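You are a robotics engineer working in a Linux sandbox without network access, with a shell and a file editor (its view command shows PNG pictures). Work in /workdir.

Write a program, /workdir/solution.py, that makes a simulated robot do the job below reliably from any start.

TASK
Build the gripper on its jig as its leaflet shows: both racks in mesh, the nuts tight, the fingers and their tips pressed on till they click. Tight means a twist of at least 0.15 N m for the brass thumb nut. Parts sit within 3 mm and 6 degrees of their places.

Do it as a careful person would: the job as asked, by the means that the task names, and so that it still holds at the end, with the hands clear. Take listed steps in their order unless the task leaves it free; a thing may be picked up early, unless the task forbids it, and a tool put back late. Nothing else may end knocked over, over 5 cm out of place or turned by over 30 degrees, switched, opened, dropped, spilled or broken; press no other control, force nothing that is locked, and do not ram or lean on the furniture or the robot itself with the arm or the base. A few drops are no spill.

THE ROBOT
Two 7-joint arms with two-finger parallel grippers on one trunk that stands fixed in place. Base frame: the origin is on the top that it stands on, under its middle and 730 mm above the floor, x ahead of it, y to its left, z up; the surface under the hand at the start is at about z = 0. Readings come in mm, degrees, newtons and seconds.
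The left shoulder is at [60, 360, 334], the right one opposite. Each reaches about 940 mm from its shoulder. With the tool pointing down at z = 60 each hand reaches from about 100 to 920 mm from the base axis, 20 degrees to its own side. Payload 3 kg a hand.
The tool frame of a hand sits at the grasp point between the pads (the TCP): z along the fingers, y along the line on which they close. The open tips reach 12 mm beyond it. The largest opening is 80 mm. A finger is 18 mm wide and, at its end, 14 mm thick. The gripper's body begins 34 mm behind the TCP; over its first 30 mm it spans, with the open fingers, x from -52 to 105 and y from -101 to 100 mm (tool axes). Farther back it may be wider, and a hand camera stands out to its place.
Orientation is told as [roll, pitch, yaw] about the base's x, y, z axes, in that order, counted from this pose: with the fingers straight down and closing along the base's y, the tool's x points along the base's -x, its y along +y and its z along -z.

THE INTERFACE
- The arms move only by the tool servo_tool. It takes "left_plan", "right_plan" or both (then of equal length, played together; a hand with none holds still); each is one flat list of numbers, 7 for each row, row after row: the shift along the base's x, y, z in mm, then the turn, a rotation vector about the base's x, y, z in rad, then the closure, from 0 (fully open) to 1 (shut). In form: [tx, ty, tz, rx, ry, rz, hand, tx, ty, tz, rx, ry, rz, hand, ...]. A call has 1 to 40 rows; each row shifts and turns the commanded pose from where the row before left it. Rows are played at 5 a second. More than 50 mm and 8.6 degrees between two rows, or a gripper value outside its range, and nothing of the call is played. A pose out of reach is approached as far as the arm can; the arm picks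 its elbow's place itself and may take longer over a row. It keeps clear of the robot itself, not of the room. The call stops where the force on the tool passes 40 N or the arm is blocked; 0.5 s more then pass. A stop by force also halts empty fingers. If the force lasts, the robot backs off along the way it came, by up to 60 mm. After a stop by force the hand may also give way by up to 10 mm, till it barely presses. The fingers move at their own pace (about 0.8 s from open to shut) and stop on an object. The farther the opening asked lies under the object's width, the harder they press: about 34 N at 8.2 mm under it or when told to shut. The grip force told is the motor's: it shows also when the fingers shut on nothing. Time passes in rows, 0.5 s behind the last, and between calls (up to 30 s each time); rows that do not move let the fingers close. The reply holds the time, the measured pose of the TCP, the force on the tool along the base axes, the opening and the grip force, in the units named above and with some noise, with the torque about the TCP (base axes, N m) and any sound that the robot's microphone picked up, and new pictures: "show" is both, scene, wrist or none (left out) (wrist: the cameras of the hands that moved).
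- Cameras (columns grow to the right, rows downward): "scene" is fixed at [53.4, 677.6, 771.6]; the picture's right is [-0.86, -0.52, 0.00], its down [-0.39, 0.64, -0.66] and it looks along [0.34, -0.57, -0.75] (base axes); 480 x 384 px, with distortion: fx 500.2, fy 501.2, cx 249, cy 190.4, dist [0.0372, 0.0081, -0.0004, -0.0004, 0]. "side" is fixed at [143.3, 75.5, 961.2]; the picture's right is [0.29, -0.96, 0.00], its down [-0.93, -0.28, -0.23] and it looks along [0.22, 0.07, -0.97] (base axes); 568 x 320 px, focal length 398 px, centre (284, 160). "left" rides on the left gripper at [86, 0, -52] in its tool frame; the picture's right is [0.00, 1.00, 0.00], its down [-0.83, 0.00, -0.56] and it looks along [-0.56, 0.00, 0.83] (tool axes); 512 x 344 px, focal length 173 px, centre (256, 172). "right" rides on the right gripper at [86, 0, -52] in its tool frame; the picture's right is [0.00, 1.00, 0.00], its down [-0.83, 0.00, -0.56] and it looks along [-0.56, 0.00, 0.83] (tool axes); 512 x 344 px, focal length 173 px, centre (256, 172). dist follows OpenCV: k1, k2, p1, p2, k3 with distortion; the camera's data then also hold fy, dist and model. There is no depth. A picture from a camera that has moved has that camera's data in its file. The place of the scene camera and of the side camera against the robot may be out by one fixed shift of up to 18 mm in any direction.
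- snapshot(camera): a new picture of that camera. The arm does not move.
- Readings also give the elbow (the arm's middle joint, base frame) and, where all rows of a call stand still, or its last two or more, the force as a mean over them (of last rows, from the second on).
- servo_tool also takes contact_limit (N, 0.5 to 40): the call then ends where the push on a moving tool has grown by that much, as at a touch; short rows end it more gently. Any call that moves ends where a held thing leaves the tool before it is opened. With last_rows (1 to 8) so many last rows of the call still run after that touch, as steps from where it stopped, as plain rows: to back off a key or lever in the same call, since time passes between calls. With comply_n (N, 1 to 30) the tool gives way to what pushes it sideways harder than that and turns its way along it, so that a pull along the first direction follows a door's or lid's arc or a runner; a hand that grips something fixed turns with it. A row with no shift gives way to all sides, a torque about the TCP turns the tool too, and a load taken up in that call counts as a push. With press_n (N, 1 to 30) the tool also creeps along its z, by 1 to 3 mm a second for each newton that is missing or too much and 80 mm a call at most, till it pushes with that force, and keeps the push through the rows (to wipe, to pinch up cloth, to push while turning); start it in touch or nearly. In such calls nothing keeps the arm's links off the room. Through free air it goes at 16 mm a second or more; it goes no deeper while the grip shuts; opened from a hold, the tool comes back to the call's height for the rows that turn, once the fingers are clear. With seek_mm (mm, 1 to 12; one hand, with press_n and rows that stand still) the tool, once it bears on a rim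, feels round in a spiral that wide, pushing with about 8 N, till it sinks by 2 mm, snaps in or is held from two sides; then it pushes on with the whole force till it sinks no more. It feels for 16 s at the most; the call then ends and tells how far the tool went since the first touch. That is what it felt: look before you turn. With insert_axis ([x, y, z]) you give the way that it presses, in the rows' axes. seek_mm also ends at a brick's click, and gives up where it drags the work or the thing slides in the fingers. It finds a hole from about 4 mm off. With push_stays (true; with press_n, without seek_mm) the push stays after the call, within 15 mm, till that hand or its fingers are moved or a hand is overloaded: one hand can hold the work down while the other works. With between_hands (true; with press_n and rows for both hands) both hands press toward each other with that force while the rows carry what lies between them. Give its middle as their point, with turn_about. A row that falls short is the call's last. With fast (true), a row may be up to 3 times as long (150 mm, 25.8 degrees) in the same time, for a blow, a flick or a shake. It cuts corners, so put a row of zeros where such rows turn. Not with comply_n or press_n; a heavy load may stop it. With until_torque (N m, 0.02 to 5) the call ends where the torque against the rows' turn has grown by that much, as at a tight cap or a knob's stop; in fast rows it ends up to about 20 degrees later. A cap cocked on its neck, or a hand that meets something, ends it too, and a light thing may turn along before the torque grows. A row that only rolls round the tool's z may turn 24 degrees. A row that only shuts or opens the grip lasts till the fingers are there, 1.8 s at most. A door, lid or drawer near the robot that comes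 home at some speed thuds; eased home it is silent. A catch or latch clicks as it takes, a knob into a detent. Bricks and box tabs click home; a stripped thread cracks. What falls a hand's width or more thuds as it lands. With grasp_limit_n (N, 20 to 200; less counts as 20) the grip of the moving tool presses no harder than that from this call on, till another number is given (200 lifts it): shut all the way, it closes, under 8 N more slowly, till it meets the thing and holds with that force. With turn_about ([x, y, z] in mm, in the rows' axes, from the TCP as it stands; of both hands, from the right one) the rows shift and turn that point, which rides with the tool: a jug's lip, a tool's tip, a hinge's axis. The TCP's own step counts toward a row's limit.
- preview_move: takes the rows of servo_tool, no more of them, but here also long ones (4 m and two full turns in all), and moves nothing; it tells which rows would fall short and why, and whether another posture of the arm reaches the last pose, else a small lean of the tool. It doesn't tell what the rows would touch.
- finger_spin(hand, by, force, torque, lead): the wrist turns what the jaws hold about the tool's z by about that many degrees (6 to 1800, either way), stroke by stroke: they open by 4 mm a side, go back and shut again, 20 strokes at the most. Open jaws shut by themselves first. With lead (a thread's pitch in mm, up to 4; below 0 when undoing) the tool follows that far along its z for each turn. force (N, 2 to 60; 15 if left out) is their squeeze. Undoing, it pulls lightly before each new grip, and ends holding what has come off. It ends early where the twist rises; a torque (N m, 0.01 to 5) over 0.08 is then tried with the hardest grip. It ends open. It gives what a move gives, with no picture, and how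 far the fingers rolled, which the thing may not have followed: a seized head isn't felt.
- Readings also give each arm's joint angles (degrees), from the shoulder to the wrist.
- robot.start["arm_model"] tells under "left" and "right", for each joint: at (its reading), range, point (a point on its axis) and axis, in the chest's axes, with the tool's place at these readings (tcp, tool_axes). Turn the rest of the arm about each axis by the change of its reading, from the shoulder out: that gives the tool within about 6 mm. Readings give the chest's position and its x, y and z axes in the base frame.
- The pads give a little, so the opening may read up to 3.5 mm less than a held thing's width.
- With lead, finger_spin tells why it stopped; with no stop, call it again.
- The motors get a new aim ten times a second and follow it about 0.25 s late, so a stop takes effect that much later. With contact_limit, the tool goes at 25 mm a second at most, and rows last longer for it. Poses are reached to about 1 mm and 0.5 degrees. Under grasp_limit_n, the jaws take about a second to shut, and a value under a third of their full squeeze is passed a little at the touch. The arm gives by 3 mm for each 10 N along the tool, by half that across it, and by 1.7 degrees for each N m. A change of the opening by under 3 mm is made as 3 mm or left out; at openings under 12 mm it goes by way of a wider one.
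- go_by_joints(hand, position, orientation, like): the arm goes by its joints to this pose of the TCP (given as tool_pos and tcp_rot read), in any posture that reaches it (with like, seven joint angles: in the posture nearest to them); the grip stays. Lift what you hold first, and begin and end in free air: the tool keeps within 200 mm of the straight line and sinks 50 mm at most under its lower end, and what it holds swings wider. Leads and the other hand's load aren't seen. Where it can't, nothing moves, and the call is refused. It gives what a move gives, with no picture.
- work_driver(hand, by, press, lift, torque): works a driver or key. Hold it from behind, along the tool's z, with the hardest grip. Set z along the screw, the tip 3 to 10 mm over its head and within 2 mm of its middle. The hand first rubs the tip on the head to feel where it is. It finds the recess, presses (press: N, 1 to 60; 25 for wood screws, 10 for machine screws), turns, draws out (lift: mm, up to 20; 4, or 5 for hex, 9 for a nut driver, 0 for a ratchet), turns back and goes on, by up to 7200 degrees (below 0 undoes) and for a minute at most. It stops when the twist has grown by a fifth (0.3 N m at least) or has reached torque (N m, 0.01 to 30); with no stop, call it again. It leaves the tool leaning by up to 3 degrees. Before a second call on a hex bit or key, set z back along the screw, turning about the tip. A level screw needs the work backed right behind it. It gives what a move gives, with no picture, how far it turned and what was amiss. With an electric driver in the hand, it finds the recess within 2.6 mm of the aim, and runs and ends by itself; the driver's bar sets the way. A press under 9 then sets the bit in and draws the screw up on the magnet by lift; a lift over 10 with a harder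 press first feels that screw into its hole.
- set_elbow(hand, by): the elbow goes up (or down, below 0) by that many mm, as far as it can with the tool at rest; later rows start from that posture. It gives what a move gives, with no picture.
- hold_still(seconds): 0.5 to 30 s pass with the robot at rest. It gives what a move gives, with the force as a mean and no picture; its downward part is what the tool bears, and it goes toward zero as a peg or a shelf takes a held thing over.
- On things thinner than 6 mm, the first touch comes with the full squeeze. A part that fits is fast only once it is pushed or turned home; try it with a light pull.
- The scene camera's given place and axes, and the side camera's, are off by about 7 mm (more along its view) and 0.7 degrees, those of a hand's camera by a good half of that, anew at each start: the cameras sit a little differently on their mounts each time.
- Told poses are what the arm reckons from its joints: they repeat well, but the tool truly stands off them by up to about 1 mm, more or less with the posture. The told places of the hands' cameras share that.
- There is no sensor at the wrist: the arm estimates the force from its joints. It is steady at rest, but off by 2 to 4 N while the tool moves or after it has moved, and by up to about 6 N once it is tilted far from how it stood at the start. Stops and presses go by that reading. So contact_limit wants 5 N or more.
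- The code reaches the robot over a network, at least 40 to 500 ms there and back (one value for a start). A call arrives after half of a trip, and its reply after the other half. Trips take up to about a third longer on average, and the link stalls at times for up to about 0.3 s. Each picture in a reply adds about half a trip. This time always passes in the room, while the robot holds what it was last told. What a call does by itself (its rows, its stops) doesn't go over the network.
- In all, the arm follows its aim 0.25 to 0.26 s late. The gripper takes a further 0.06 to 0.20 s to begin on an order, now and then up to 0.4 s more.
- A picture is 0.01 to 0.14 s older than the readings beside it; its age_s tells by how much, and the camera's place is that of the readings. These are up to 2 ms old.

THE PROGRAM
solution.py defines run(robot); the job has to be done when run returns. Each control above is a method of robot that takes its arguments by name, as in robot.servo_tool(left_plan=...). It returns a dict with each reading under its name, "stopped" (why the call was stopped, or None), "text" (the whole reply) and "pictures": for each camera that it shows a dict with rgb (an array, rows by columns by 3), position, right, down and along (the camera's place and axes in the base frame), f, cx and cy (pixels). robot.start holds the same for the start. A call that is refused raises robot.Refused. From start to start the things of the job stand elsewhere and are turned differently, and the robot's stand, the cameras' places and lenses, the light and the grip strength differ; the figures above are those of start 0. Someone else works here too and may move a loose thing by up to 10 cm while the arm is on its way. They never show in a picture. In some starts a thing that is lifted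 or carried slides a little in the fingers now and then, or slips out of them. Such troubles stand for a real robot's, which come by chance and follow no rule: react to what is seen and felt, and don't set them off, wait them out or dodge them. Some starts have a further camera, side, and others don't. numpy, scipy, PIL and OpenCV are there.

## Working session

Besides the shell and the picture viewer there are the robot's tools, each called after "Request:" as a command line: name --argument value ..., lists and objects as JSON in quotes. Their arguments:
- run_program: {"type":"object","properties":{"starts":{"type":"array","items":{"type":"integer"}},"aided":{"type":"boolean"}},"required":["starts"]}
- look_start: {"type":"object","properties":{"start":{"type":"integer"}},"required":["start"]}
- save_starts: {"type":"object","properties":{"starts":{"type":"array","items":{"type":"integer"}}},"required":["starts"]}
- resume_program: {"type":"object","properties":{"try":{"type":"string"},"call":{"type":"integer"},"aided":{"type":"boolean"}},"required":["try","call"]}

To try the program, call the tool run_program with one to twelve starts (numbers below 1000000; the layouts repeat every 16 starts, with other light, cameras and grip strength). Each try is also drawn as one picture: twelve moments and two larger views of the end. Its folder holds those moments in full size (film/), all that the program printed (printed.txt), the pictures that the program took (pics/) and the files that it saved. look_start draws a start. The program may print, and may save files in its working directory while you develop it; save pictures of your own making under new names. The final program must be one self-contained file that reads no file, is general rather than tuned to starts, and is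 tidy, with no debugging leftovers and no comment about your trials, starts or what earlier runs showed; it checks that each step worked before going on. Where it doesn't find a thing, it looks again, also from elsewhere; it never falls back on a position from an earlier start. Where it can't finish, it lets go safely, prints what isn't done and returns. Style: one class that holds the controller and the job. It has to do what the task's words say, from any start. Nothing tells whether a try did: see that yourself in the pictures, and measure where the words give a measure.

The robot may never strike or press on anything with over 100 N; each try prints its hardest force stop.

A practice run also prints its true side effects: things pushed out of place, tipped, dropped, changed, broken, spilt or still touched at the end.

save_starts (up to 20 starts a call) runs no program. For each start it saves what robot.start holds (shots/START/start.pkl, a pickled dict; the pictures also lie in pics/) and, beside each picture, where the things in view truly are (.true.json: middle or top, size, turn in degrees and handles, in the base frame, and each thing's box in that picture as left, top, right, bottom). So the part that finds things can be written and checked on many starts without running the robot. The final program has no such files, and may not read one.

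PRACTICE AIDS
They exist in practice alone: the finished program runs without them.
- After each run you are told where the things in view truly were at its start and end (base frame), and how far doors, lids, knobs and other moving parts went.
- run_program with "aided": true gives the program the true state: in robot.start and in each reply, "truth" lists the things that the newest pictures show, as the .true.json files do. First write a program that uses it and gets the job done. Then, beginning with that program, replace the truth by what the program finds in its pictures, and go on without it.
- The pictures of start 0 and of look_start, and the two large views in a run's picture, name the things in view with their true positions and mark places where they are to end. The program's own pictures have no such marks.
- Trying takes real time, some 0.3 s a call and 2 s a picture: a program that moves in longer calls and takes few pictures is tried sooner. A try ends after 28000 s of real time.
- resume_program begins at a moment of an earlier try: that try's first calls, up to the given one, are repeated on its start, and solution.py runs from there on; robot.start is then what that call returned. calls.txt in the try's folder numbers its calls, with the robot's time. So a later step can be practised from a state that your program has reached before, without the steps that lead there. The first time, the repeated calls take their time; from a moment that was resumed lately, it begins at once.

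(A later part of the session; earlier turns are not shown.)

```bash
cd /workdir/dev; cat c_vision.py c_search.py
```

```text
# ---------------------------------------------------------------- pictures

def told_place(picture):
    u, _, vt = np.linalg.svd(np.array([picture['right'], picture['down'], picture['along']], float).T)
    return pose(picture['position'], u @ vt)


def make_view(picture, mount, tool, opening):
    """A hand camera's picture, with the hand's own fingers as things that hide the rest."""
    told, rgb = told_place(picture), np.asarray(picture['rgb'])
    hiders = [(JAW, tool @ turn(EZ, a) @ shift(0, opening / 2, 0)) for a in (0, 180)] + [(PALM, tool)]
    return SimpleNamespace(told=told, camera=told @ mount, tool=tool, f=float(picture['f']), rgb=rgb, hiders=hiders,
                           centre=np.array([picture['cx'], picture['cy']]) - 0.5,
                           image=cv2.GaussianBlur(np.sqrt(rgb.astype(np.float32) + 4), (0, 0), 0.5))


def project(view, points):
    local = apply(inverse(view.camera), points)
    return local[..., :2] / np.maximum(local[..., 2:], 1e-3) * view.f + view.centre


def in_picture(view, pixels, border=4):
    size = np.array(view.rgb.shape[1::-1]) - 1
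    return np.all((pixels > border) & (pixels < size - border), axis=-1)


def unhidden(view, points, hiders):
    eye = view.camera[:3, 3]
    seen = np.ones(len(points), bool)
    for b, p in hiders:
        rays = points - eye
        to_middle = apply(p, b.middle) - eye
        near = seen & (np.linalg.norm(np.cross(unit(rays), to_middle), axis=1) < b.radius)
        if near.any():
            hit = first_hit(b, apply(inverse(p), eye), rays[near] @ p[:3, :3])
            seen[near] = hit > 1 - 0.7 / np.linalg.norm(rays[near], axis=1)
    return seen


def visible_edges(b, p, view, hiders):
    """Points on the body's edges that the view shows: in space, in the picture, and the edge's normal there."""
    points, tangents = outline_of_rounds(b, apply(inverse(p), view.camera[:3, 3]))
    points, tangents = apply(p, np.r_[b.points, points]), np.r_[b.tangents, tangents] @ p[:3, :3].T
    pixels = project(view, points)
    keep = in_picture(view, pixels) & (np.abs(np.sum(unit(points - view.camera[:3, 3]) * tangents, axis=1)) < 0.96)
    keep[keep] = unhidden(view, points[keep], [*view.hiders, *hiders])
    along = unit(project(view, points[keep] + 0.5 * tangents[keep]) - pixels[keep])
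    return points[keep], pixels[keep], along[:, ::-1] * [-1, 1]


def sample(image, pixels, method=cv2.INTER_LINEAR):
    pixels = np.asarray(pixels, np.float32)
    return cv2.remap(image, pixels[..., 0], pixels[..., 1], method, borderMode=cv2.BORDER_REPLICATE)


def find_edges(view, pixels, normals, window):
    """For each pixel, how far along its normal the likeliest edge lies, and how clear that edge is (0 to 1)."""
    steps = np.arange(-window - 1, window + 1.01, 0.5)
    line = pixels[:, None] + steps[:, None] * normals[:, None]
    side = 0.8 * normals[:, None, ::-1] * [1, -1]
    left, middle, right = (sample(view.image, line + k * side, cv2.INTER_CUBIC) for k in (-1, 0, 1))
    profile = (left + middle + right) / 3
    slope = np.linalg.norm(profile[:, 2:] - profile[:, :-2], axis=2)
    askew = np.linalg.norm(left - right, axis=2)[:, 2:-2] / 1.6
    before, here, after = slope[:, :-2], slope[:, 1:-1], slope[:, 2:]
    clarity = np.clip((here - 1.2 * askew - 0.12) / 0.6, 0, 1) * (here >= after) * (here > before)
    merit = clarity * np.minimum(here, 3) ** 0.3 * np.exp(-0.5 * (steps[2:-2] / (0.6 * window)) ** 2)
    at = np.arange(len(pixels)), merit.argmax(1)
    bend = np.minimum(before[at] - 2 * here[at] + after[at], -1e-6)
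    return steps[2:-2][at[1]] + np.clip(0.25 * (before[at] - after[at]) / bend, -0.25, 0.25), clarity[at]


def edge_equations(group, p, view, window, hiders=()):
    """Rows that tie a step of a group's pose, and one of the camera's mount, to the offsets of the edges found."""
    bodies = [(b, p @ offset) for b, offset in group]
    points, pixels, normals = map(np.concatenate, zip(*(visible_edges(*one, view, [*bodies, *hiders]) for one in bodies)))
    if not len(points):
        return np.zeros((0, 12)), np.zeros(0), np.zeros(0)
    local = apply(inverse(view.camera), points)
    inner = np.c_[normals, -np.sum(normals * local[:, :2], axis=1) / local[:, 2]] * view.f / local[:, 2:]
    outer = inner @ view.camera[:3, :3].T
    rows = np.c_[outer, np.cross(points - p[:3, 3], outer), -inner, -np.cross(local, inner)]
    return (rows, *find_edges(view, pixels, normals, window))


def robust_step(equations, pull, offset, window, sway=0.35):
    """Least squares over views that each may stand `sway` mm off, with a prior `pull` towards `offset`."""
    step, slack = np.zeros(len(pull)), [np.zeros(3)] * len(equations)
    for _ in range(5):
        normal, side, parts = pull.copy(), pull @ offset, []
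        for (rows, offsets, clarity), s in zip(equations, slack):
            rows, moves = rows[:, :len(pull)], rows[:, :3]
            weight = 2 * clarity / (1 + ((offsets - rows @ step - moves @ s) / (0.27 * window)) ** 2)
            own = np.linalg.inv(moves.T @ (moves * weight[:, None]) + np.eye(3) / sway ** 2)
            shared, own_side = rows.T @ (moves * weight[:, None]), moves.T @ (weight * offsets)
            normal += rows.T @ (rows * weight[:, None]) - shared @ own @ shared.T
            side += rows.T @ (weight * offsets) - shared @ own @ own_side
            parts.append((own, shared, own_side))
        step = np.linalg.solve(normal, side)
        slack = [own @ (own_side - shared.T @ step) for own, shared, own_side in parts]
    return step


def agreement(equations, within=0.9):
    """The share of a body's visible edges that the pictures bear out."""
    found = np.concatenate([np.minimum(2 * clarity, 1) * (np.abs(offsets) < within) for _, offsets, clarity in equations])
    return found.sum() / (len(found) + 6)


def stiffness(spread, axes=np.eye(3)):
    """A prior for a pose step from its spreads along and about the given axes (mm, degrees)."""
    frame = np.kron(np.eye(2), axes)
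    return frame @ np.diag(np.r_[spread[:3], np.radians(spread[3:])] ** -2.0) @ frame.T


def fit_pose(group, start, views, pull, windows=(4, 3, 2, 1.5, 1.5), hiders=(), sway=0.3):
    """The pose near `start` at which the edges of a group of bodies lie on those of the pictures, and their agreement."""
    p = start
    for window in windows:
        equations = [edge_equations(group, p, view, window, hiders) for view in views]
        p = nudged(p, robust_step(equations, pull, difference(p, start), window, sway))
    return p, agreement([edge_equations(group, p, view, 1.5, hiders) for view in views])


def fit_mount(group, start, views, mount):
    """Fits a group's pose and the way the camera sits on the hand together. Returns both, and their agreement."""
    p, pull = start, block_diag(stiffness([8, 8, 1.5, 0.3, 0.3, 4]), stiffness([3, 3, 7, 0.4, 0.4, 0.4]))
    for window in (8, 6, 4, 3, 2, 1.5, 1.5, 1.5):
        for view in views:
            view.camera = view.told @ mount
        equations = [edge_equations(group, p, view, window) for view in views]
        step = robust_step(equations, pull, np.r_[difference(p, start), difference(mount, np.eye(4))], window)
        p, mount = nudged(p, step[:6]), mount @ nudged(np.eye(4), step[6:])
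    return p, mount, agreement(equations)


# ---------------------------------------------------------------- finding things on the green mat

LAYERS = np.arange(3.0, 64, 6)
COLOURS = ('any', 'red', 'orange', 'brass', 'dark', 'grey', 'cream')


def ramp(x, low, high):
    return np.clip((x - low) / (high - low), 0, 1)


def widened(heights, by):
    size = 2 * round(by / CELL) + 1
    return cv2.dilate(heights, cv2.getStructuringElement(cv2.MORPH_ELLIPSE, (size, size)))


def classify(view):
    """For each pixel: whether it shows the room at all, and how well it fits each of COLOURS ('any': not the mat)."""
    rgb = view.rgb.astype(np.float32) + 4
    green = (rgb[..., 1] > 1.12 * rgb[..., 0]) & (rgb[..., 1] > 1.02 * rgb[..., 2])
    red, light, blue = np.moveaxis(np.log(rgb / np.median(rgb[green] if green.any() else rgb[0], axis=0)), -1, 0)
    warm, cool = red - light, blue - light
    solid = np.maximum(ramp(np.hypot(warm - np.clip(0.2 * light, 0, 0.1), cool), 0.1, 0.2), ramp(light, -1.2, -1.6))
    plain = solid * ramp(warm, 0.7, 0.5) * ramp(cool, -0.2, -0.05)
    rows, columns = np.mgrid[2:rgb.shape[0]:4, 2:rgb.shape[1]:4]
    far = apply(view.camera, np.c_[(np.c_[columns.ravel(), rows.ravel()] - view.centre) / view.f, np.ones(rows.size)] * 500)
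    seen = cv2.erode(unhidden(view, far, view.hiders).reshape(rows.shape).astype(np.float32), np.ones((3, 3)))
    return np.dstack([solid, ramp(warm, 0.5, 0.8) * ramp(cool, -0.25, -0.05), ramp(warm, 0.6, 0.85) * ramp(cool, -0.05, -0.25),
                      ramp(warm, 0.95, 0.7) * ramp(cool, -0.1, -0.3), plain * ramp(light, 0.2, -0.3),
                      plain * ramp(light, -0.7, -0.1), plain * ramp(light, -0.8, -0.3) * ramp(cool - 0.4 * warm, 0.05, -0.03),
                      cv2.resize(seen, rgb.shape[1::-1], interpolation=cv2.INTER_NEAREST)]).astype(np.float32)


def make_volume(views, low, high):
    """What the views tell about the space over a piece of the bench: which of it is filled, and in what colour."""
    corner = MAP_CORNER + CELL * ((np.array(low, float) - MAP_CORNER) // CELL)
    shape = ((high - corner) // CELL).astype(int)
    spots = corner + CELL * (np.moveaxis(np.indices(shape), 0, -1) + 0.5)
    sums = np.zeros((len(LAYERS), *shape, len(COLOURS) + 1), np.float32)
    for view in views:
        classes = classify(view)
        classes[..., :-1] *= classes[..., -1:]
        for layer, z in zip(sums, LAYERS):
            pixels = project(view, np.dstack([spots, np.full(shape, z)]))
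            layer += sample(classes, np.clip(pixels, -9, 999)) * in_picture(view, pixels, 1)[..., None]
    count = sums[..., -1]
    filled = 1 - np.clip((count - sums[..., 0]) / np.maximum(0.3 * count, 0.9), 0, 1)
    shares = np.moveaxis(sums[..., :-1] / np.maximum(count, 0.5)[..., None], -1, 0)
    return SimpleNamespace(corner=corner, spots=spots, filled=filled, count=count, colour=dict(zip(COLOURS, filled * shares)))


def make_template(b, rest, coloured=None, spacing=2.5):
    """Points of the layers that the resting body's coloured piece fills, and points that would be seen to be empty."""
    hull = apply(rest, b.hull)
    across = [np.arange(a - 7, z + 7, spacing) for a, z in zip(hull.min(0)[:2], hull.max(0)[:2])]
    points = np.stack(np.meshgrid(*across, LAYERS[LAYERS < hull[:, 2].max() + 12]), axis=-1).reshape(-1, 3)
    local = apply(inverse(rest), points)
    depth = depth_outside(b, local)
    eyes = apply(inverse(rest), [(0, 0, 300), (170, 0, 280), (-170, 0, 280), (0, 170, 280), (0, -170, 280)])
    missed = sum(np.isinf(first_hit(b, eye, local - eye)) for eye in eyes)
    chosen = [points[mask] for mask in (depth_outside(coloured or b, local) < -0.6, (depth > 1.5) & (depth < 7) & (missed >= 2))]
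    return [some[np.random.default_rng(0).permutation(len(some))[:260]] for some in chosen]


def match(volume, template, colour, turns, spots):
    """How well the template fits at each of the spots when turned by each of the turns."""
    inside = volume.colour[colour]
    outside = (volume.filled + inside) / 2
    scores = np.zeros((len(turns), len(spots)), np.float32)
    for values, points, sign in ((inside, template[0], 1), (outside, template[1], -1)):
        for score, p in zip(scores, turns):
            cells = ((spots[:, None] + apply(p, points)[:, :2] - volume.corner) * (1 / CELL)).astype(np.int32)
            cells = np.clip(cells, 0, np.array(values.shape[1:]) - 1)
            score += sign * values[np.searchsorted(LAYERS, points[:, 2] - 1), cells[..., 0], cells[..., 1]].mean(1)
    return scores


def search(volume, template, colour, span, most):
    """The best few places for a template, well apart, as (score, pose)."""
    middle = template[0].mean(0) * [1, 1, 0]
    template = [points - middle for points in template]
    radius = np.linalg.norm(template[0][:, :2], axis=1).mean()
    layers = np.searchsorted(LAYERS, template[0][:, 2] - 1)
    likely = np.tensordot(np.bincount(layers, minlength=len(LAYERS)) / len(layers), volume.colour[colour], 1)
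    stride = int(np.clip(radius / 7, 1, 4))
    likely = cv2.GaussianBlur(likely, (0, 0), 0.4 * radius / CELL)[::stride, ::stride]
    spots = volume.spots[::stride, ::stride][likely > 0.2]
    spots = spots[np.argsort(-likely[likely > 0.2])[:6000]]
    turns = [turn(EZ, a) for a in np.arange(0, span, 12)]
    scores = match(volume, template, colour, turns, spots)
    found = []
    while len(found) < most and scores.size and scores.max() > 0.05:
        i, j = np.unravel_index(scores.argmax(), scores.shape)
        near = spots[j] + np.mgrid[-2:3, -2:3].reshape(2, -1).T * 0.6 * stride
        finer = [turn(EZ, a) @ turns[i] for a in ((0, -3, 3, -6, 6) if len(turns) > 1 else (0,))]
        fine = match(volume, template, colour, finer, near)
        k, n = np.unravel_index(fine.argmax(), fine.shape)
        found.append((fine.max(), shift(*near[n], 0) @ finer[k] @ shift(*-middle)))
        scores[:, np.linalg.norm(spots - spots[j], axis=1) < 1.5 * radius + 5] = 0
    return found


def find_leaflet(volume, views):
    """The pose of the leaflet's stand, from the edge on which its sloping face meets the mat."""
    points = np.stack(np.meshgrid(np.arange(-19, 20, 2.0), np.arange(-232, 233, 8.0), LAYERS[0]), axis=-1).reshape(-1, 3)
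    under = (points[:, 0] > 0) & (np.abs(points[:, 1]) < 210)
    fits = [fit_pose(LEAFLET.alone, place @ turn(EZ, a), views, stiffness([8, 20, 1, 0.3, 0.3, 3]), (6, 4, 3, 2), sway=1)
            for _, place in search(volume, [points[under], points[~under]], 'any', 1, 1) for a in (0, -2.5, 2.5)]
    return max(fits, key=lambda fit: fit[1])[0] if fits else None


def strange_heights(volume, known):
    """Heights of the small things on the mat that aren't on the map of known ones. Tape counts for nothing."""
    tape = cv2.morphologyEx(np.uint8(volume.colour['brass'][0] > 0.4), cv2.MORPH_OPEN, np.ones((25, 1)))
    strange = (volume.filled[0] > 0.5) & (widened(tape, 6) == 0) & (widened(known, 8) == 0)
    _, labels, boxes, _ = cv2.connectedComponentsWithStats(cv2.morphologyEx(np.uint8(strange), cv2.MORPH_OPEN, np.ones((5, 5))))
    small = (boxes[:, 2:4].max(1) * CELL < 150)[labels] & (labels > 0)
    return small * np.minimum(6 * np.cumprod(volume.filled > 0.5, axis=0).sum(0), 30)


def face_shade(view, p, hiders):
    """How bright the mouth of a fingertip's socket looks against its rim, if it lies at p; None if out of sight."""
    mouth = [(x, y, 0) for x in (-2, 0, 2) for y in (-6, -3, 0, 3, 6)]
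    rim = [(x, y, 0) for x in (-2, 0, 2) for y in (-10.9, 10.9)] + [(x, y, 0) for x in (-5.6, 5.6) for y in (-6, 0, 6)]
    points = apply(p, mouth + rim)
    pixels = project(view, points)
    if unit(p[:3, 3] - view.camera[:3, 3]) @ p[:3, 2] < 0.45 or not in_picture(view, pixels).all():
        return None
    if not unhidden(view, points, [*view.hiders, *hiders]).all():
        return None
    red = sample(view.rgb[..., 0].astype(np.float32), pixels[None])[0] + 4
    return np.median(red[:len(mouth)]) / np.median(red[len(mouth):])


def tooth_turn(views, p):
    """By how many degrees the pinion's teeth are turned against the pose p."""
    angles, radii = np.meshgrid(np.radians(np.arange(0, 360, 2)), (9, 10, 11))
    points = apply(p, np.dstack([radii * np.cos(angles), radii * np.sin(angles), np.full(radii.shape, 5)]))
    waves = 0
    for view in views:
        classes = sample(classify(view), project(view, points))
        waves += np.sum((classes[..., 0] - classes[..., 0].mean()) * classes[..., -1] * np.exp(10j * (angles - np.pi / 10)))
    return np.degrees(np.angle(waves)) / 10
```

```bash
cd /workdir/dev; cat d_arm.py d_kinds.py
```

```text
# ---------------------------------------------------------------- the arm

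def make_arm(model, chest):
    axes = np.array(model['axis'], float)
    limits = np.radians(model['range'])
    return SimpleNamespace(at=np.radians(model['at']), low=limits[:, 0], high=limits[:, 1], axes=unit(axes),
                           points=np.array(model['point']) + chest,
                           tool=pose(np.array(model['tcp']) + chest, np.array(model['tool_axes']).T))


def forward(arm, joints):
    """For rows of joint angles: a point on each joint's axis, the axes, and the tool's pose."""
    chain = np.tile(np.eye(4), (len(joints), 1, 1))
    points, axes = np.zeros((2, len(joints), 7, 3))
    for i, (point, axis) in enumerate(zip(arm.points, arm.axes)):
        points[:, i], axes[:, i] = chain[:, :3, :3] @ point + chain[:, :3, 3], chain[:, :3, :3] @ axis
        angle = (joints[:, i] - arm.at[i])[:, None, None]
        cross = np.cross(np.eye(3), axis)
        link = np.tile(np.eye(4), (len(joints), 1, 1))
        link[:, :3, :3] += np.sin(angle) * cross + (1 - np.cos(angle)) * (cross @ cross)
        link[:, :3, 3] = point - link[:, :3, :3] @ point
        chain = chain @ link
    return points, axes, chain @ arm.tool


def solve(arm, goals, joints, rounds=25):
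    """Joint angles near the given ones that reach the goals, and whether they do."""
    joints, margin = np.array(joints, float), np.radians(4)
    for _ in range(rounds + 1):
        points, axes, tools = forward(arm, joints)
        twist = Rotation.from_matrix(goals[:, :3, :3] @ tools[:, :3, :3].transpose(0, 2, 1)).as_rotvec()
        error = np.c_[(goals[:, :3, 3] - tools[:, :3, 3]) / 300, twist]
        size = np.linalg.norm(error, axis=1, keepdims=True)
        if size.max() < 1e-3:
            break
        jacobian = np.concatenate([np.cross(axes, tools[:, None, :3, 3] - points) / 300, axes], axis=2)
        solver = jacobian @ np.linalg.inv(jacobian.transpose(0, 2, 1) @ jacobian + 2e-3 * np.eye(6))
        relax = -0.15 * joints * [0, 0, 1, 0, 0.3, 0, 0] * np.minimum(size * 10, 1)
        error = error * np.minimum(1, 0.5 / (size + 1e-9)) - np.einsum('nij,ni->nj', jacobian, relax)
        joints = np.clip(joints + relax + np.einsum('nij,nj->ni', solver, error), arm.low + margin, arm.high - margin)
    return joints, size[:, 0] < 0.01


def postures(arm, goals):
    """The plain elbow-up posture for each goal, and whether it reaches it."""
    wrist = goals[:, :3, 3] - 200 * goals[:, :3, 2] - arm.points[0]
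    joints = np.tile(np.radians([0, 15, 0, 120, 0, 45, 0]), (len(goals), 1))
    joints[:, 0] = np.arctan2(wrist[:, 1], wrist[:, 0]) * np.sign(arm.axes[0, 2])
    _, axes, tools = forward(arm, joints)
    twist = Rotation.from_matrix(goals[:, :3, :3] @ tools[:, :3, :3].transpose(0, 2, 1)).as_quat()
    middle = (arm.low[6] + arm.high[6]) / 2
    spin = 2 * np.arctan2(np.sum(twist[:, :3] * axes[:, 6], axis=1), twist[:, 3])
    joints[:, 6] = np.clip((spin - middle + np.pi) % (2 * np.pi) - np.pi + middle, arm.low[6], arm.high[6])
    return solve(arm, goals, joints, 40)


def line(a, b, step=40.0, degrees=8.0):
    """Evenly spaced poses from a (left out) to b."""
    change = difference(a, b)
    count = int(max(np.linalg.norm(change[:3]) / step, np.degrees(np.linalg.norm(change[3:])) / degrees) - 1e-6) + 1
    return [nudged(a, change * (i + 1) / count) for i in range(count)]


def raised(p, height):
    return shift(0, 0, height) @ p


def plan_rows(start, path, closure):
    return [float(x) for a, b in zip([start] + path, path) for x in (*difference(a, b), closure)]


def box_surface(low, high, spacing):
    """Points all over the faces of a box."""
    axes = [np.linspace(a, b, int((b - a) / spacing + 0.999) + 1) for a, b in zip(low, high)]
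    points = np.stack(np.meshgrid(*axes), axis=-1).reshape(-1, 3)
    return points[(np.isclose(points, low) | np.isclose(points, high)).any(1)]


@lru_cache(maxsize=None)
def hand_points(opening):
    """Points on the two fingers and on the rest of the hand, in tool axes."""
    finger = np.concatenate([box_surface(*corners, 5) for corners in FINGER_BOXES]) + [0, opening / 2, 0]
    return np.concatenate([finger, finger * [1, -1, 1]] + [box_surface(*corners, 5 if i == 0 else 8) for i, corners in enumerate(HAND_BOXES)])


# ---------------------------------------------------------------- the bench as a map of heights

def draw(heights, b, p, margin=0.0):
    """Raises the map to the top of the body, grown by the margin."""
    for planes, corners in b.pieces:
        corners = apply(p, corners)[:, :2]
        (i0, j0), (i1, j1) = (np.clip((end - MAP_CORNER) // CELL + more, 0, heights.shape).astype(int)
                              for end, more in ((corners.min(0) - 2 * margin, 0), (corners.max(0) + 2 * margin, 1)))
        normals = planes[:, :3] @ p[:3, :3].T
        normals[np.abs(normals[:, 2]) < 1e-6, 2] = 1e-6
        spots = MAP_CORNER + CELL * (np.moveaxis(np.mgrid[i0:i1, j0:j1], 0, -1) + 0.5)
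        level = (margin - planes[:, 3] + normals @ p[:3, 3] - spots @ normals[:, :2].T) / normals[:, 2]
        top, bottom = level[..., normals[:, 2] > 0].min(-1), level[..., normals[:, 2] < 0].max(-1)
        heights[i0:i1, j0:j1] = np.maximum(heights[i0:i1, j0:j1], np.where(top >= bottom, top, 0))


def rolled(heights):
    """How high the middle of a ball as thick as the wrist has to keep over the map."""
    across = np.hypot(*np.mgrid[-7:8, -7:8]) * 5 * CELL
    ball = np.sqrt(np.maximum(WRIST_RADIUS ** 2 - across ** 2, 0))
    coarse = grey_dilation(widened(heights, 8)[2::5, 2::5], footprint=across < WRIST_RADIUS, structure=ball)
    return np.kron(coarse, np.ones((5, 5), np.float32))


@lru_cache(maxsize=None)
def trunk_maps():
    heights = np.zeros(MAP_SIZE, np.float32)
    draw(heights, TRUNK, np.eye(4), 3)
    return heights, rolled(heights)


def make_relief(heights):
    """The map with the robot's trunk, as it is and widened, and for the wrist without the trunk, which the arm avoids."""
    bare = np.maximum(heights, trunk_maps()[0])
    return SimpleNamespace(bare=bare, tight=widened(bare, 4), wide=widened(bare, 10), wrist=rolled(heights))


def headroom(heights, points):
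    cells = np.clip((points[..., :2] - MAP_CORNER) * (1 / CELL), 0, np.array(heights.shape) - 1).astype(np.int32)
    return points[..., 2] - heights[cells[..., 0], cells[..., 1]]


def clearance(heights, tools, points):
    """For each tool pose, how high the points that ride with it keep over the map."""
    return np.concatenate([headroom(heights, points @ some[:, :3, :3].transpose(0, 2, 1) + some[:, None, :3, 3]).min(1)
                           for some in np.array_split(tools, len(tools) // 200 + 1)])


def wrist_clearance(heights, arm, joints):
    points, axes, tools = forward(arm, joints)
    axes *= np.sign(arm.axes[0, 2])
    middle, aside = points[:, 5], 75 * axes[:, 5]
    balls = [tools[:, :3, 3] - depth * tools[:, :3, 2] for depth in (150, 215)] + [middle, middle + aside]
    balls += [middle - back * axes[:, 4] + share * aside for back, share in ((70, 0.9), (140, 0.6), (210, 0.2), (290, 0))]
    return headroom(heights, np.stack(balls, axis=1)).min(1)


def strain(joints):
    """How awkward each posture is: 0 when easy, 1 or more when the arm may not get there."""
    _, shoulder, swing, elbow, _, wrist, spin = np.degrees(joints).T
    return np.max([0 * elbow, (elbow - 150) / 19, (55 - elbow) / 30, (20 - wrist) / 42, (wrist - 120) / 50,
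                   (np.abs(spin + 45) - 130) / 27, (np.abs(swing) - 30) / 50, (shoulder - 75) / 20], axis=0)


def upper_hull(values):
    """The lowest row of values, bent only downward, that lies nowhere under the given ones."""
    count = len(values)
    corners = np.r_[np.c_[np.arange(count), values], [[0, values.min() - 1], [count - 1, values.min() - 1]]]
    kept = np.union1d(ConvexHull(corners).vertices, [0, count - 1])
    kept = kept[kept < count]
    return np.interp(np.arange(count), kept, values[kept])


def crowding(relief, tools, opening, floor):
    """For each tool pose: 0 with plenty of room round the hand, more with little, inf if it would touch anything."""
    points, result = hand_points(opening), np.full(len(tools), np.inf)
    some = np.flatnonzero((tools[:, 2, 2] < -0.15) & (np.abs(tools[:, 2, 1]) < 0.3))
    some = some[(tools[some, 2, :3] @ points.T).min(1) + tools[some, 2, 3] > floor + 1.4]
    for sparse in (points[::23], points):
        some = some[clearance(relief.bare, tools[some], sparse) > 0.3]
    result[some] = sum(0.7 * (clearance(heights, tools[some], points[::3]) < 0.3) for heights in (relief.tight, relief.wide))
    return result


def awkwardness(arm, relief, tools, lift):
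    """For each tool pose: how hard the arm finds it, there and `lift` mm higher; inf if it can't get there."""
    if not len(tools):
        return np.zeros(0)
    joints, reached = postures(arm, tools)
    above, also = solve(arm, raised(tools, lift), joints, 8)
    worst, room = np.maximum(strain(joints), strain(above)), wrist_clearance(relief.wrist, arm, joints)
    costs = 1.5 * worst ** 2 + ramp(room, 25, 0) + 1.2 * (wrist_clearance(trunk_maps()[1], arm, joints) < 0)
    return np.where(reached & also & (worst < 1) & (room > 0), costs, np.inf)


def lean_of(tools):
    return np.degrees(np.arccos(np.clip(-tools[..., 2, 2], -1, 1)))


# ---------------------------------------------------------------- how each part lies, is gripped and is fitted

def resting(b, down):
    """The pose in which the body lies on the bench on its side that faces `down`."""
    planes = ConvexHull(b.hull).equations
    nearness = (planes[:, :3] @ unit(down)) / -(planes[:, :3] @ b.middle + planes[:, 3])
    p = pose(rotation=Rotation.align_vectors([-EZ], [planes[nearness.argmax(), :3]])[0].as_matrix())
    return raised(p, -apply(p, b.hull)[:, 2].min())


def make_grips(b, sites):
    """Tool poses in the body's axes that pinch it at the sites (point, closing axis, width, demerit) and touch no more."""
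    tools, widths, costs = [], [], []
    for point, axis, width, demerit in sites:
        along = EX if axis[2] else -EZ
        base = pose(point, np.array([np.cross(axis, along), axis, along]).T)
        points = hand_points(round(width + 2))
        room = np.where(points[:, 2] < -30, 2.0, 0.3)
        for angle, (x, z), flip in product(np.arange(0, 360, 7.5), ((0, 0), (0, 4.5), (0, 9), (5.5, 9), (-5.5, 9)), (0, 180)):
            tool = base @ turn(EY, angle) @ turn(EZ, flip) @ shift(-x, 0, -z)
            local = apply(tool, points)
            near = np.all((local > b.hull.min(0) - 2) & (local < b.hull.max(0) + 2), axis=1)
            if np.all(depth_outside(b, local[near]) > room[near]):
                tools.append(tool), widths.append(width), costs.append(demerit + (abs(x) * 2 + z) / 30)
    return SimpleNamespace(tools=np.array(tools), widths=np.array(widths), costs=np.array(costs))


def make_kind(name, b, colour, folds, downs, sites, entry, lean=23, lowest=0, press=0, coloured=None, shell=None):
    """A kind of part. It looks the same after 1/folds of a turn. It is fitted over `entry` mm, held above
    `lowest` by a tool that leans by `lean` degrees at most, and is pressed home with `press` newtons."""
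    grips = make_grips(b, sites)
    grips.final = (lean_of(grips.tools) < lean) & (grips.tools[:, 2, 3] > lowest)
    return SimpleNamespace(name=name, body=b, colour=colour, folds=folds, entry=entry, press=press, coloured=coloured,
                           twins=np.array([turn(EZ, 360 * i / folds) for i in range(folds)]),
                           rests=np.array([resting(shell or b, down) for down in downs]), grips=grips)


def make_steps():
    """The leaflet's steps: the part's name, its kind, the part that it sits on, and its place on that part."""
    motor = make_kind('motor', MOTOR, 'brass', 24, [-EZ, EX], [((0, 0, 34), EY, 24.9, 0), ((0, 0, 18), EY, 24, 0.5)], 6,
                      coloured=body([rod(0, 0, 12.45, 24.8, 39.3)]))
    housing = make_kind('housing', HOUSING, 'red', 2, [-EZ, EX, EY],
                        [((0, 0, z), EX, 46.6, 0) for z in (17.5, 28)] + [((0, 0, 17.5), EZ, 35, 0.5)], 64.5)
    guide = make_kind('guide', GUIDE, 'dark', 2, [-EZ, EZ, EY],
                      [((x, 0, 8), EY, 47, abs(x) / 60) for x in (-45, -22, 22, 45)], 29.5)
    pinion = make_kind('pinion', PINION, 'brass', 10, [-EZ, EX, EZ],
                       [((0, 0, 19), apply(turn(EZ, a), EY), 14.1, 0) for a in (0, 18)], 17.5)
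    rack = make_kind('rack', RACK, 'cream', 1, [-EZ, -EY, EY],
                     [((-20.35, -1.4, 24), EY, 8.15, 0), ((-20.35, -1.4, 24), EX, 12.1, 0.5)], 9.5)
    cover = make_kind('cover', COVER, 'grey', 2, [-EZ, EZ],
                      [((x, 0, 5), EY, 46.9, abs(x) / 60) for x in (-45, -22, 22, 45)], 21.7)
    nut = make_kind('nut', NUT, 'brass', 24, [-EZ, EX, EZ], [((0, 0, 12), EY, 19.7, 0), ((0, 0, 8), EY, 19.7, 0.2)],
                    9.5, lean=1, lowest=20)
    finger = make_kind('finger', FINGER, 'dark', 1, [EX, -EZ, -EX, -EY, EY],
                       [((-4.55, -15, z), EY, 18.1, 0) for z in (31, 38, 45)] + [((-4.55, -15, z), EX, 8, 1) for z in (31, 45)]
                       + [((-4, -8.7, 8), EY, 32.2, 0.6)],
                       13, lean=8, press=28)
    tip = make_kind('tip', TIP, 'orange', 2, [EX, EY, EZ, -EZ],
                    [((0, 0, 13), EY, 24.5, 0), ((0, 0, 13), EX, 14, 0.5)], 17, lean=55, press=28,
                    shell=body([box(-7.5, 7.5, -12.5, 12.5, 0, 22)]))
    on_post, on_blade = shift(-20.35, -1.375, 18.7) @ turn(EZ, 180), shift(-4.55, -15, 44.3)
    return [('motor', motor, 'jig', shift(0, 0, 20)), ('housing', housing, 'jig', shift(0, 0, 26)),
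            ('guide', guide, 'jig', shift(0, 0, 61)), ('pinion', pinion, 'motor', shift(0, 0, 45)),
            ('first rack', rack, 'guide', shift(-15.7, -13.6, 4)),
            ('second rack', rack, 'guide', turn(EZ, 180) @ shift(-15.7, -13.6, 4)),
            ('cover', cover, 'jig', shift(0, 0, 75)),
            ('first nut', nut, 'jig', shift(0, 33, 81)), ('second nut', nut, 'jig', shift(0, -33, 81)),
            ('first finger', finger, 'first rack', on_post), ('second finger', finger, 'second rack', on_post),
            ('first tip', tip, 'first finger', on_blade), ('second tip', tip, 'second finger', on_blade)]


def usable_grips(kind):
    """The ways in which a kind of part can lie, and for each which grips keep the hand off the bench."""
    rests = np.array([rest @ twin for rest in kind.rests for twin in (kind.twins[:1] if rest[2, 2] ** 2 > 0.99 else kind.twins)])
    tools = rests[:, None] @ kind.grips.tools
    lowest = (tools[..., 2, :3] @ hand_points(30).T).min(-1) + tools[..., 2, 3]
    return rests, (lowest > 1.4) & (tools[..., 2, 2] < -0.15) & (np.abs(tools[..., 2, 1]) < 0.1)


def fit_lying(kind, start, views, windows, hiders=(), sway=0.3):
    """Fits a part that lies on the bench. Its tilt is kept, unless it fits clearly better when propped on something."""
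    spin = 0.01 if kind.folds > 2 and start[2, 2] ** 2 > 0.99 else 7
    p, agreed = fit_pose(kind.body.alone, start, views, stiffness([4, 4, 0.7, 0.05, 0.05, spin]), windows, hiders, sway)
    if 0.3 < agreed < 0.75:
        propped, better = fit_pose(kind.body.alone, p, views, stiffness([4, 4, 3, 6, 6, spin]), (4, *windows), hiders, sway)
        if better > max(agreed + 0.13, 0.65):
            return propped, better
    return p, agreed


def cheapest(costs, most):
    """The indices of the lowest few finite costs."""
    order = np.argsort(costs, axis=None, kind='stable')[:most]
    return [np.unravel_index(i, costs.shape) for i in order if costs.flat[i] < np.inf]
```

```bash
cd /workdir/dev; cat e_motion.py
```

```text
# ---------------------------------------------------------------- the controller and the job

PARKED = {'left': shift(330, 640, 380) @ turn(EZ, 30) @ DOWN, 'right': shift(350, -520, 380) @ turn(EZ, -30) @ DOWN}
SURVEY = [(430, 520, 0, 25), (430, 320, 0, 25), (430, 120, 0, 25), (430, -80, 0, 25),
          (200, -110, 0, 34), (220, 100, 0, 34), (250, 300, 0, 34), (220, 500, 20, 34)]
UNSEEN = body([box(0, 900, -800, 900, 0, 70), box(545, 900, -800, 900, 0, 140), box(600, 900, -800, 900, 0, 265)], 2000)
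GAP, RELEASE = 9, 7


class Trouble(Exception):
    """A step didn't work."""


class GripperBuilder:
    """Builds the gripper on its jig, part by part."""

    def __init__(self, robot):
        self.robot, self.reading = robot, robot.start
        chest = np.array(robot.start['chest position'], float)
        self.arms = {hand: make_arm(robot.start['arm_model'][hand], chest) for hand in SIDES}
        self.lens = inverse(self.tool('left')) @ told_place(robot.start['pictures']['left'])
        self.hand, self.aim, self.closure = 'left', self.tool('left'), 0.0
        self.mounts, self.jig_as_seen = {}, {}
        self.steps = make_steps()
        self.loose = [SimpleNamespace(kind=kind, body=kind.body, pose=None, studied=False,
                                      demerits=np.zeros((2, 1, len(kind.grips.tools)))) for _, kind, _, _ in self.steps]
        self.built, self.held, self.lost_at = {}, None, None
        self.ground, self.mat = np.zeros(MAP_SIZE, np.float32), np.zeros(MAP_SIZE, bool)
        draw(self.ground, UNSEEN, np.eye(4), 4)

    # ------------------------------------------------------------ readings and plain moves

    def tool(self, hand=None):
        hand = hand or self.hand
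        turned = Rotation.from_euler('xyz', self.reading[hand + '_tcp_rot'], degrees=True).as_matrix()
        return pose(self.reading[hand + '_tool_pos'], turned) @ DOWN

    def opening(self):
        return self.reading[self.hand + '_gripper_width']

    def play(self, path, rest=0, **options):
        """Plays the poses as rows, then `rest` still ones. Returns why the arm stopped early, or None."""
        path = list(path) + [path[-1] if len(path) else self.aim] * rest
        for i in range(0, len(path), 40):
            rows = plan_rows(self.aim, path[i:i + 40], self.closure)
            self.reading = self.robot.servo_tool(**{self.hand + '_plan': rows}, **options)
            self.aim = self.tool() if self.reading['stopped'] or 'press_n' in options else path[i:i + 40][-1]
            if self.held and self.opening() < self.held.opening - 4:
                part, self.held = self.held.part, None
                self.lose(part, self.aim[:3, 3])
                raise Trouble('the %s slipped out of the fingers' % part.kind.name)
            if self.reading['stopped']:
                return self.reading['stopped']
        return None

    def lose(self, part, point):
        """Notes that a part has to be looked for, and round which point of the bench."""
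        part.pose, self.lost_at = None, point * [1, 1, 0]

    def move(self, goal, step=20):
        if self.play(line(self.aim, goal, step, step / 5), 2):
            raise Trouble('the arm was stopped on its way')

    def settle(self, goal):
        """Brings the tool's reading onto the goal by aiming past it."""
        for _ in range(4):
            error = difference(self.tool(), goal)
            if np.linalg.norm(error[:2]) < 0.25 and np.degrees(np.linalg.norm(error[3:])) < 0.3:
                return
            self.move(nudged(self.aim, error), 10)

    def lower(self, depth, step=1.5, limit=6):
        """Goes straight down. Tells whether something was touched."""
        return depth > 0 and bool(self.play(line(self.aim, raised(self.aim, -depth), step), contact_limit=limit))

    def set_opening(self, width):
        self.closure = float(np.clip(1 - width / 80, 0, 1))
        self.play([], 2)

    def in_reach(self, path):
        path = path[::-1][::len(path) // 40 + 1][::-1]
        try:
            reply = self.robot.preview_move(**{self.hand + '_plan': plan_rows(self.aim, path, self.closure)})
        except self.robot.Refused:
            return False
        return 'fall short' not in reply['text']

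    def things(self, without=None):
        """All that stands on the bench, as (body, pose)."""
        return [(t.body, t.pose) for t in [*self.built.values(), *self.loose] if t.pose is not None and t is not without]

    def heights(self, without=None):
        heights = self.ground.copy()
        for b, p in self.things(without):
            draw(heights, b, p, 1)
        return heights

    def with_margin(self, heights):
        """An empty hand keeps over the height of the parts everywhere, since someone may have moved one."""
        return heights if self.held else np.maximum(heights, 55)

    def riders(self):
        """Points on the hand and on what it holds, in tool axes."""
        points = hand_points(round(max(self.opening(), 0 if self.held else 80 * (1 - self.closure))))
        if not self.held:
            return points
        return np.r_[points, apply(self.held.pose, np.r_[self.held.part.body.points, self.held.part.body.hull])]

    def routes(self, goal):
        """Ways to the goal, as their corners: up, across at a height that clears the bench, and down."""
        arm, start, points = self.arms[self.hand], self.aim, self.riders()
        relief = make_relief(self.with_margin(self.heights()))
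        now, (end,) = np.radians(self.reading[self.hand + '_joint angles']), postures(arm, goal[None])[0]
        count = int(max(np.abs(end - now).max() / 0.1, np.linalg.norm(goal[:3, 3] - start[:3, 3]) / 12)) + 2
        shares = np.linspace(0, 1, count)[:, None]
        seeds = now + shares * (end - now)
        arc = forward(arm, seeds)[2]
        first, last = difference(arc[0], start), difference(arc[-1], goal)
        arc = np.array([nudged(p, (1 - s) * first + s * last) for p, s in zip(arc, shares)])
        chord = start[:3, 3] + shares * (goal[:3, 3] - start[:3, 3])
        for bow, bulge in ((0, 0), (1, 0), (1, 70), (0, 150)):
            swing = arc.copy()
            swing[:, :2, 3] = chord[:, :2] + bow * (arc[:, :2, 3] - chord[:, :2])
            swing[:, 0, 3] += bulge * 4 * shares[:, 0] * (1 - shares[:, 0])
            swing[:, 2, 3] = chord[:, 2]
            joints, reached = solve(arm, swing, seeds, 12)
            room = np.minimum(clearance(relief.wide, swing, points) - 14, wrist_clearance(relief.wrist, arm, joints) - 10)
            swing[:, 2, 3] = upper_hull(chord[:, 2] - np.minimum(room, 0))
            joints, reached = solve(arm, swing, joints, 12)
            if reached[1:].all() and swing[:, 2, 3].max() < 480 and joints[:, 3].max() < max(np.radians(170), now[3] + 0.02):
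                yield [swing[0], *swing[::-1][:-1:3][::-1], goal]

    def travel(self, goal, onward=()):
        """Goes to the goal clear of all on the bench, if it and the poses onward are in reach. Tells whether it went."""
        for corners in self.routes(goal):
            if self.in_reach([*corners, *onward]):
                steps = [(20, 6)] + [(40, 8)] * (len(corners) - 2) + [(15, 4)]
                if self.play([p for a, b, step in zip([self.aim] + corners, corners, steps) for p in line(a, b, *step)], 2):
                    raise Trouble('the arm was stopped on its way')
                return True
        return False

    def use(self, hand):
        """Parks the hand at work if it is another, and makes sure that the new one's camera is known."""
        if hand != self.hand:
            self.park()
            self.hand, self.aim, self.closure = hand, self.tool(hand), 0.0
        if hand not in self.mounts and self.built:
            self.calibrate()

    def park(self):
        if not self.travel(PARKED[self.hand]):
            raise Trouble('no way to park the %s arm' % self.hand)

    # ------------------------------------------------------------ looking

    def look(self):
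        picture = self.robot.snapshot(camera=self.hand)['pictures'][self.hand]
        view = make_view(picture, self.mounts.get(self.hand, np.eye(4)), self.tool(), self.opening())
        if self.held:
            view.hiders.append((self.held.part.body, view.tool @ self.held.pose))
        return view

    def vantages(self, hand, relief, point, bearing, slant, distance):
        """Tool poses, best first, from which the camera sees the point at about that bearing, slant and distance."""
        tools, costs = [], []
        for yaw, lean, farther, off in product(range(0, 360, 20), (-20, 0, 20, 40), (0, 45, 100), (0, -25, 25)):
            ray = apply(turn(EZ, bearing + off) @ turn(EY, slant), -EZ)
            turned = turn(EZ, bearing + yaw) @ turn(EY, lean) @ DOWN
            right, down, along = ray @ (turned @ self.lens)[:3, :3]
            if abs(right) < 0.8 * along and -0.7 * along < down < (0.4 - abs(right)) * along:
                tools.append(pose(point - (distance + farther) * ray - apply(turned, self.lens[:3, 3]), turned[:3, :3]))
                costs.append(farther / 60 + abs(off) / 50 + abs(lean) / 60 + abs(right) + 0.5 * max(-down - 0.2, 0))
        tools = np.array(tools)
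        costs = np.array(costs) + crowding(relief, raised(tools, -15), 80, 15) * 2
        tools, costs = tools[costs < np.inf], costs[costs < np.inf]
        costs += awkwardness(self.arms[hand], relief, tools, 0)
        return [tools[i] for i in np.argsort(costs)[:4] if costs[i] < np.inf]

    def look_at(self, point, wishes):
        """Pictures of the point from each (bearing, slant, distance) that the arm can get to, one by one."""
        relief = make_relief(self.heights())
        self.closure = 0.0
        for wish in wishes:
            if any(self.travel(tool) for tool in self.vantages(self.hand, relief, point, *wish)):
                yield self.look()

    def assembly(self):
        return [(t.body, inverse(self.built['jig'].pose) @ t.pose) for t in self.built.values()]

    def move_assembly(self, jig):
        change = jig @ inverse(self.built['jig'].pose)
        for thing in self.built.values():
            thing.pose = change @ thing.pose

    def calibrate(self):
        """Finds how the camera truly sits on the hand, from pictures of the jig taken all round it."""
        jig = self.built['jig'].pose
        wishes = [(180, 10, 210), (250, 40, 170), (310, 25, 150), (180, 45, 150), (110, 40, 170), (50, 25, 150)]
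        views = list(self.look_at(apply(jig, (0, 0, 40)), wishes))
        fits = [fit_mount(self.assembly(), jig, views, shift(0, 0, z)) for z in (0, -10, 10) if len(views) > 2]
        jig, mount, agreed = max(fits, key=lambda fit: fit[2], default=(None, None, 0))
        if agreed < 0.4:
            raise Trouble("the %s hand's pictures don't show the jig as expected" % self.hand)
        self.mounts[self.hand], self.jig_as_seen[self.hand] = mount, jig
        self.move_assembly(jig)

    def sweep(self, offset, height):
        """Pictures of the whole bench from above."""
        views = []
        self.closure = 0.95
        for x, y, yaw, lean in SURVEY:
            turned = turn(EZ, yaw) @ turn(EY, lean) @ DOWN
            eye = np.array([x + offset[0], y + offset[1], height])
            if self.travel(pose(eye - apply(turned, self.lens[:3, 3]), turned[:3, :3])):
                views.append(self.look())
        return views

    def survey(self):
        """Finds the jig, the leaflet's stand and the parts, and maps the bench."""
        self.hand, self.aim = 'right', self.tool('right')
        self.use('left')
        views = []
        for offset, height in (((0, 0), 280), ((-30, 70), 330)):
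            views += self.sweep(offset, height)
            if not self.built:
                self.find_jig(views)
            if self.built:
                self.use('left')
                for view in views:
                    view.camera = view.told @ self.mounts['left']
                volume = self.bench_volume(views)
                self.find_parts(volume, views)
                if all(part.pose is not None for part in self.loose):
                    break
        if not self.built:
            raise Trouble("the jig wasn't found")
        self.map_bench(volume, views)

    def find_jig(self, views):
        places = search(make_volume(views, (150, -300), (600, 600)), make_template(JIG, np.eye(4)), 'any', 180, 3)
        fits = [(score, *fit_pose(JIG.alone, p, views, stiffness([8, 8, 1, 0.3, 0.3, 5]), sway=2)) for score, p in places]
        score, p, _ = max(fits, key=lambda fit: fit[0] + fit[2], default=(0, None, 0))
        if score > 0.7:
            self.built['jig'] = SimpleNamespace(body=JIG, pose=p)

    def bench_volume(self, views):
        x, y = self.built['jig'].pose[:2, 3]
        return make_volume(views, (0, max(y - 450, -780)), (x + 230, min(y + 370, 940)))

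    def find_parts(self, volume, views, fallen=False):
        """Gives a place to the loose parts that have none, where the pictures show one of their kind."""
        found, jig = [], self.built['jig'].pose[:3, 3]
        for kind in {part.kind.name: part.kind for part in self.loose if part.pose is None}.values():
            rests = list(kind.rests if fallen else kind.rests[:1])
            for rest in rests + [raised(rests[0], BLOCK_HEIGHT)] * (kind.name == 'cover'):
                span = 360 / kind.folds if rest[2, 2] ** 2 > 0.99 else 360
                for score, place in search(volume, make_template(kind.body, rest, kind.coloured), kind.colour, span, 5):
                    p, agreed = fit_lying(kind, place @ rest, views, (2.5, 2, 1.5), sway=1)
                    if agreed > 0.4 and score + agreed > 1.05 and p[1, 3] > jig[1] - 345:
                        found.append((score + agreed, kind, p))
        for _, kind, p in sorted(found, key=lambda one: -one[0]):
            part = next((part for part in self.loose if part.kind is kind and part.pose is None), None)
            points = apply(p, kind.body.points)
            if part and all(np.mean(depth_outside(b, apply(inverse(q), points)) < 3) < 0.3 for b, q in self.things()):
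                part.pose, part.studied = p, False

    def map_bench(self, volume, views):
        """Replaces the cautious first map by what was seen. The neighbour's side is left well alone."""
        stand = find_leaflet(volume, views)
        if stand is None:
            raise Trouble("the leaflet's stand wasn't found")
        self.ground[:] = 0
        draw(self.ground, LEAFLET, stand, 1.5)
        beside = shift(*self.built['jig'].pose[:2, 3], 0)
        draw(self.ground, NEIGHBOUR, beside)
        first = np.round((volume.corner - MAP_CORNER) / CELL).astype(int)
        piece = tuple(slice(i, i + n) for i, n in zip(first, volume.spots.shape))
        known = make_relief(self.heights()).bare[piece]
        self.ground[piece] = np.maximum(self.ground[piece], strange_heights(volume, known))
        self.mat[piece] = ((volume.filled[0] < 0.5) | (widened(known, 8) > 0)) & (volume.spots[..., 1] > beside[1, 3] - 280)

    def find_again(self):
        """Looks for the parts without a place: first round where one was lost, then all over the bench."""
        point, self.lost_at = self.lost_at, None
        for everywhere in (False, True)[point is None:]:
            if everywhere:
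                self.use('left')
                views = self.sweep((-15, 35), 300)
            else:
                views = list(self.look_at(point, [(180, 5, 260), (270, 30, 250), (90, 30, 250), (180, 35, 230)]))
            self.find_parts(self.bench_volume(views), views, fallen=True)
            if all(part.pose is not None for part in self.loose):
                return
```

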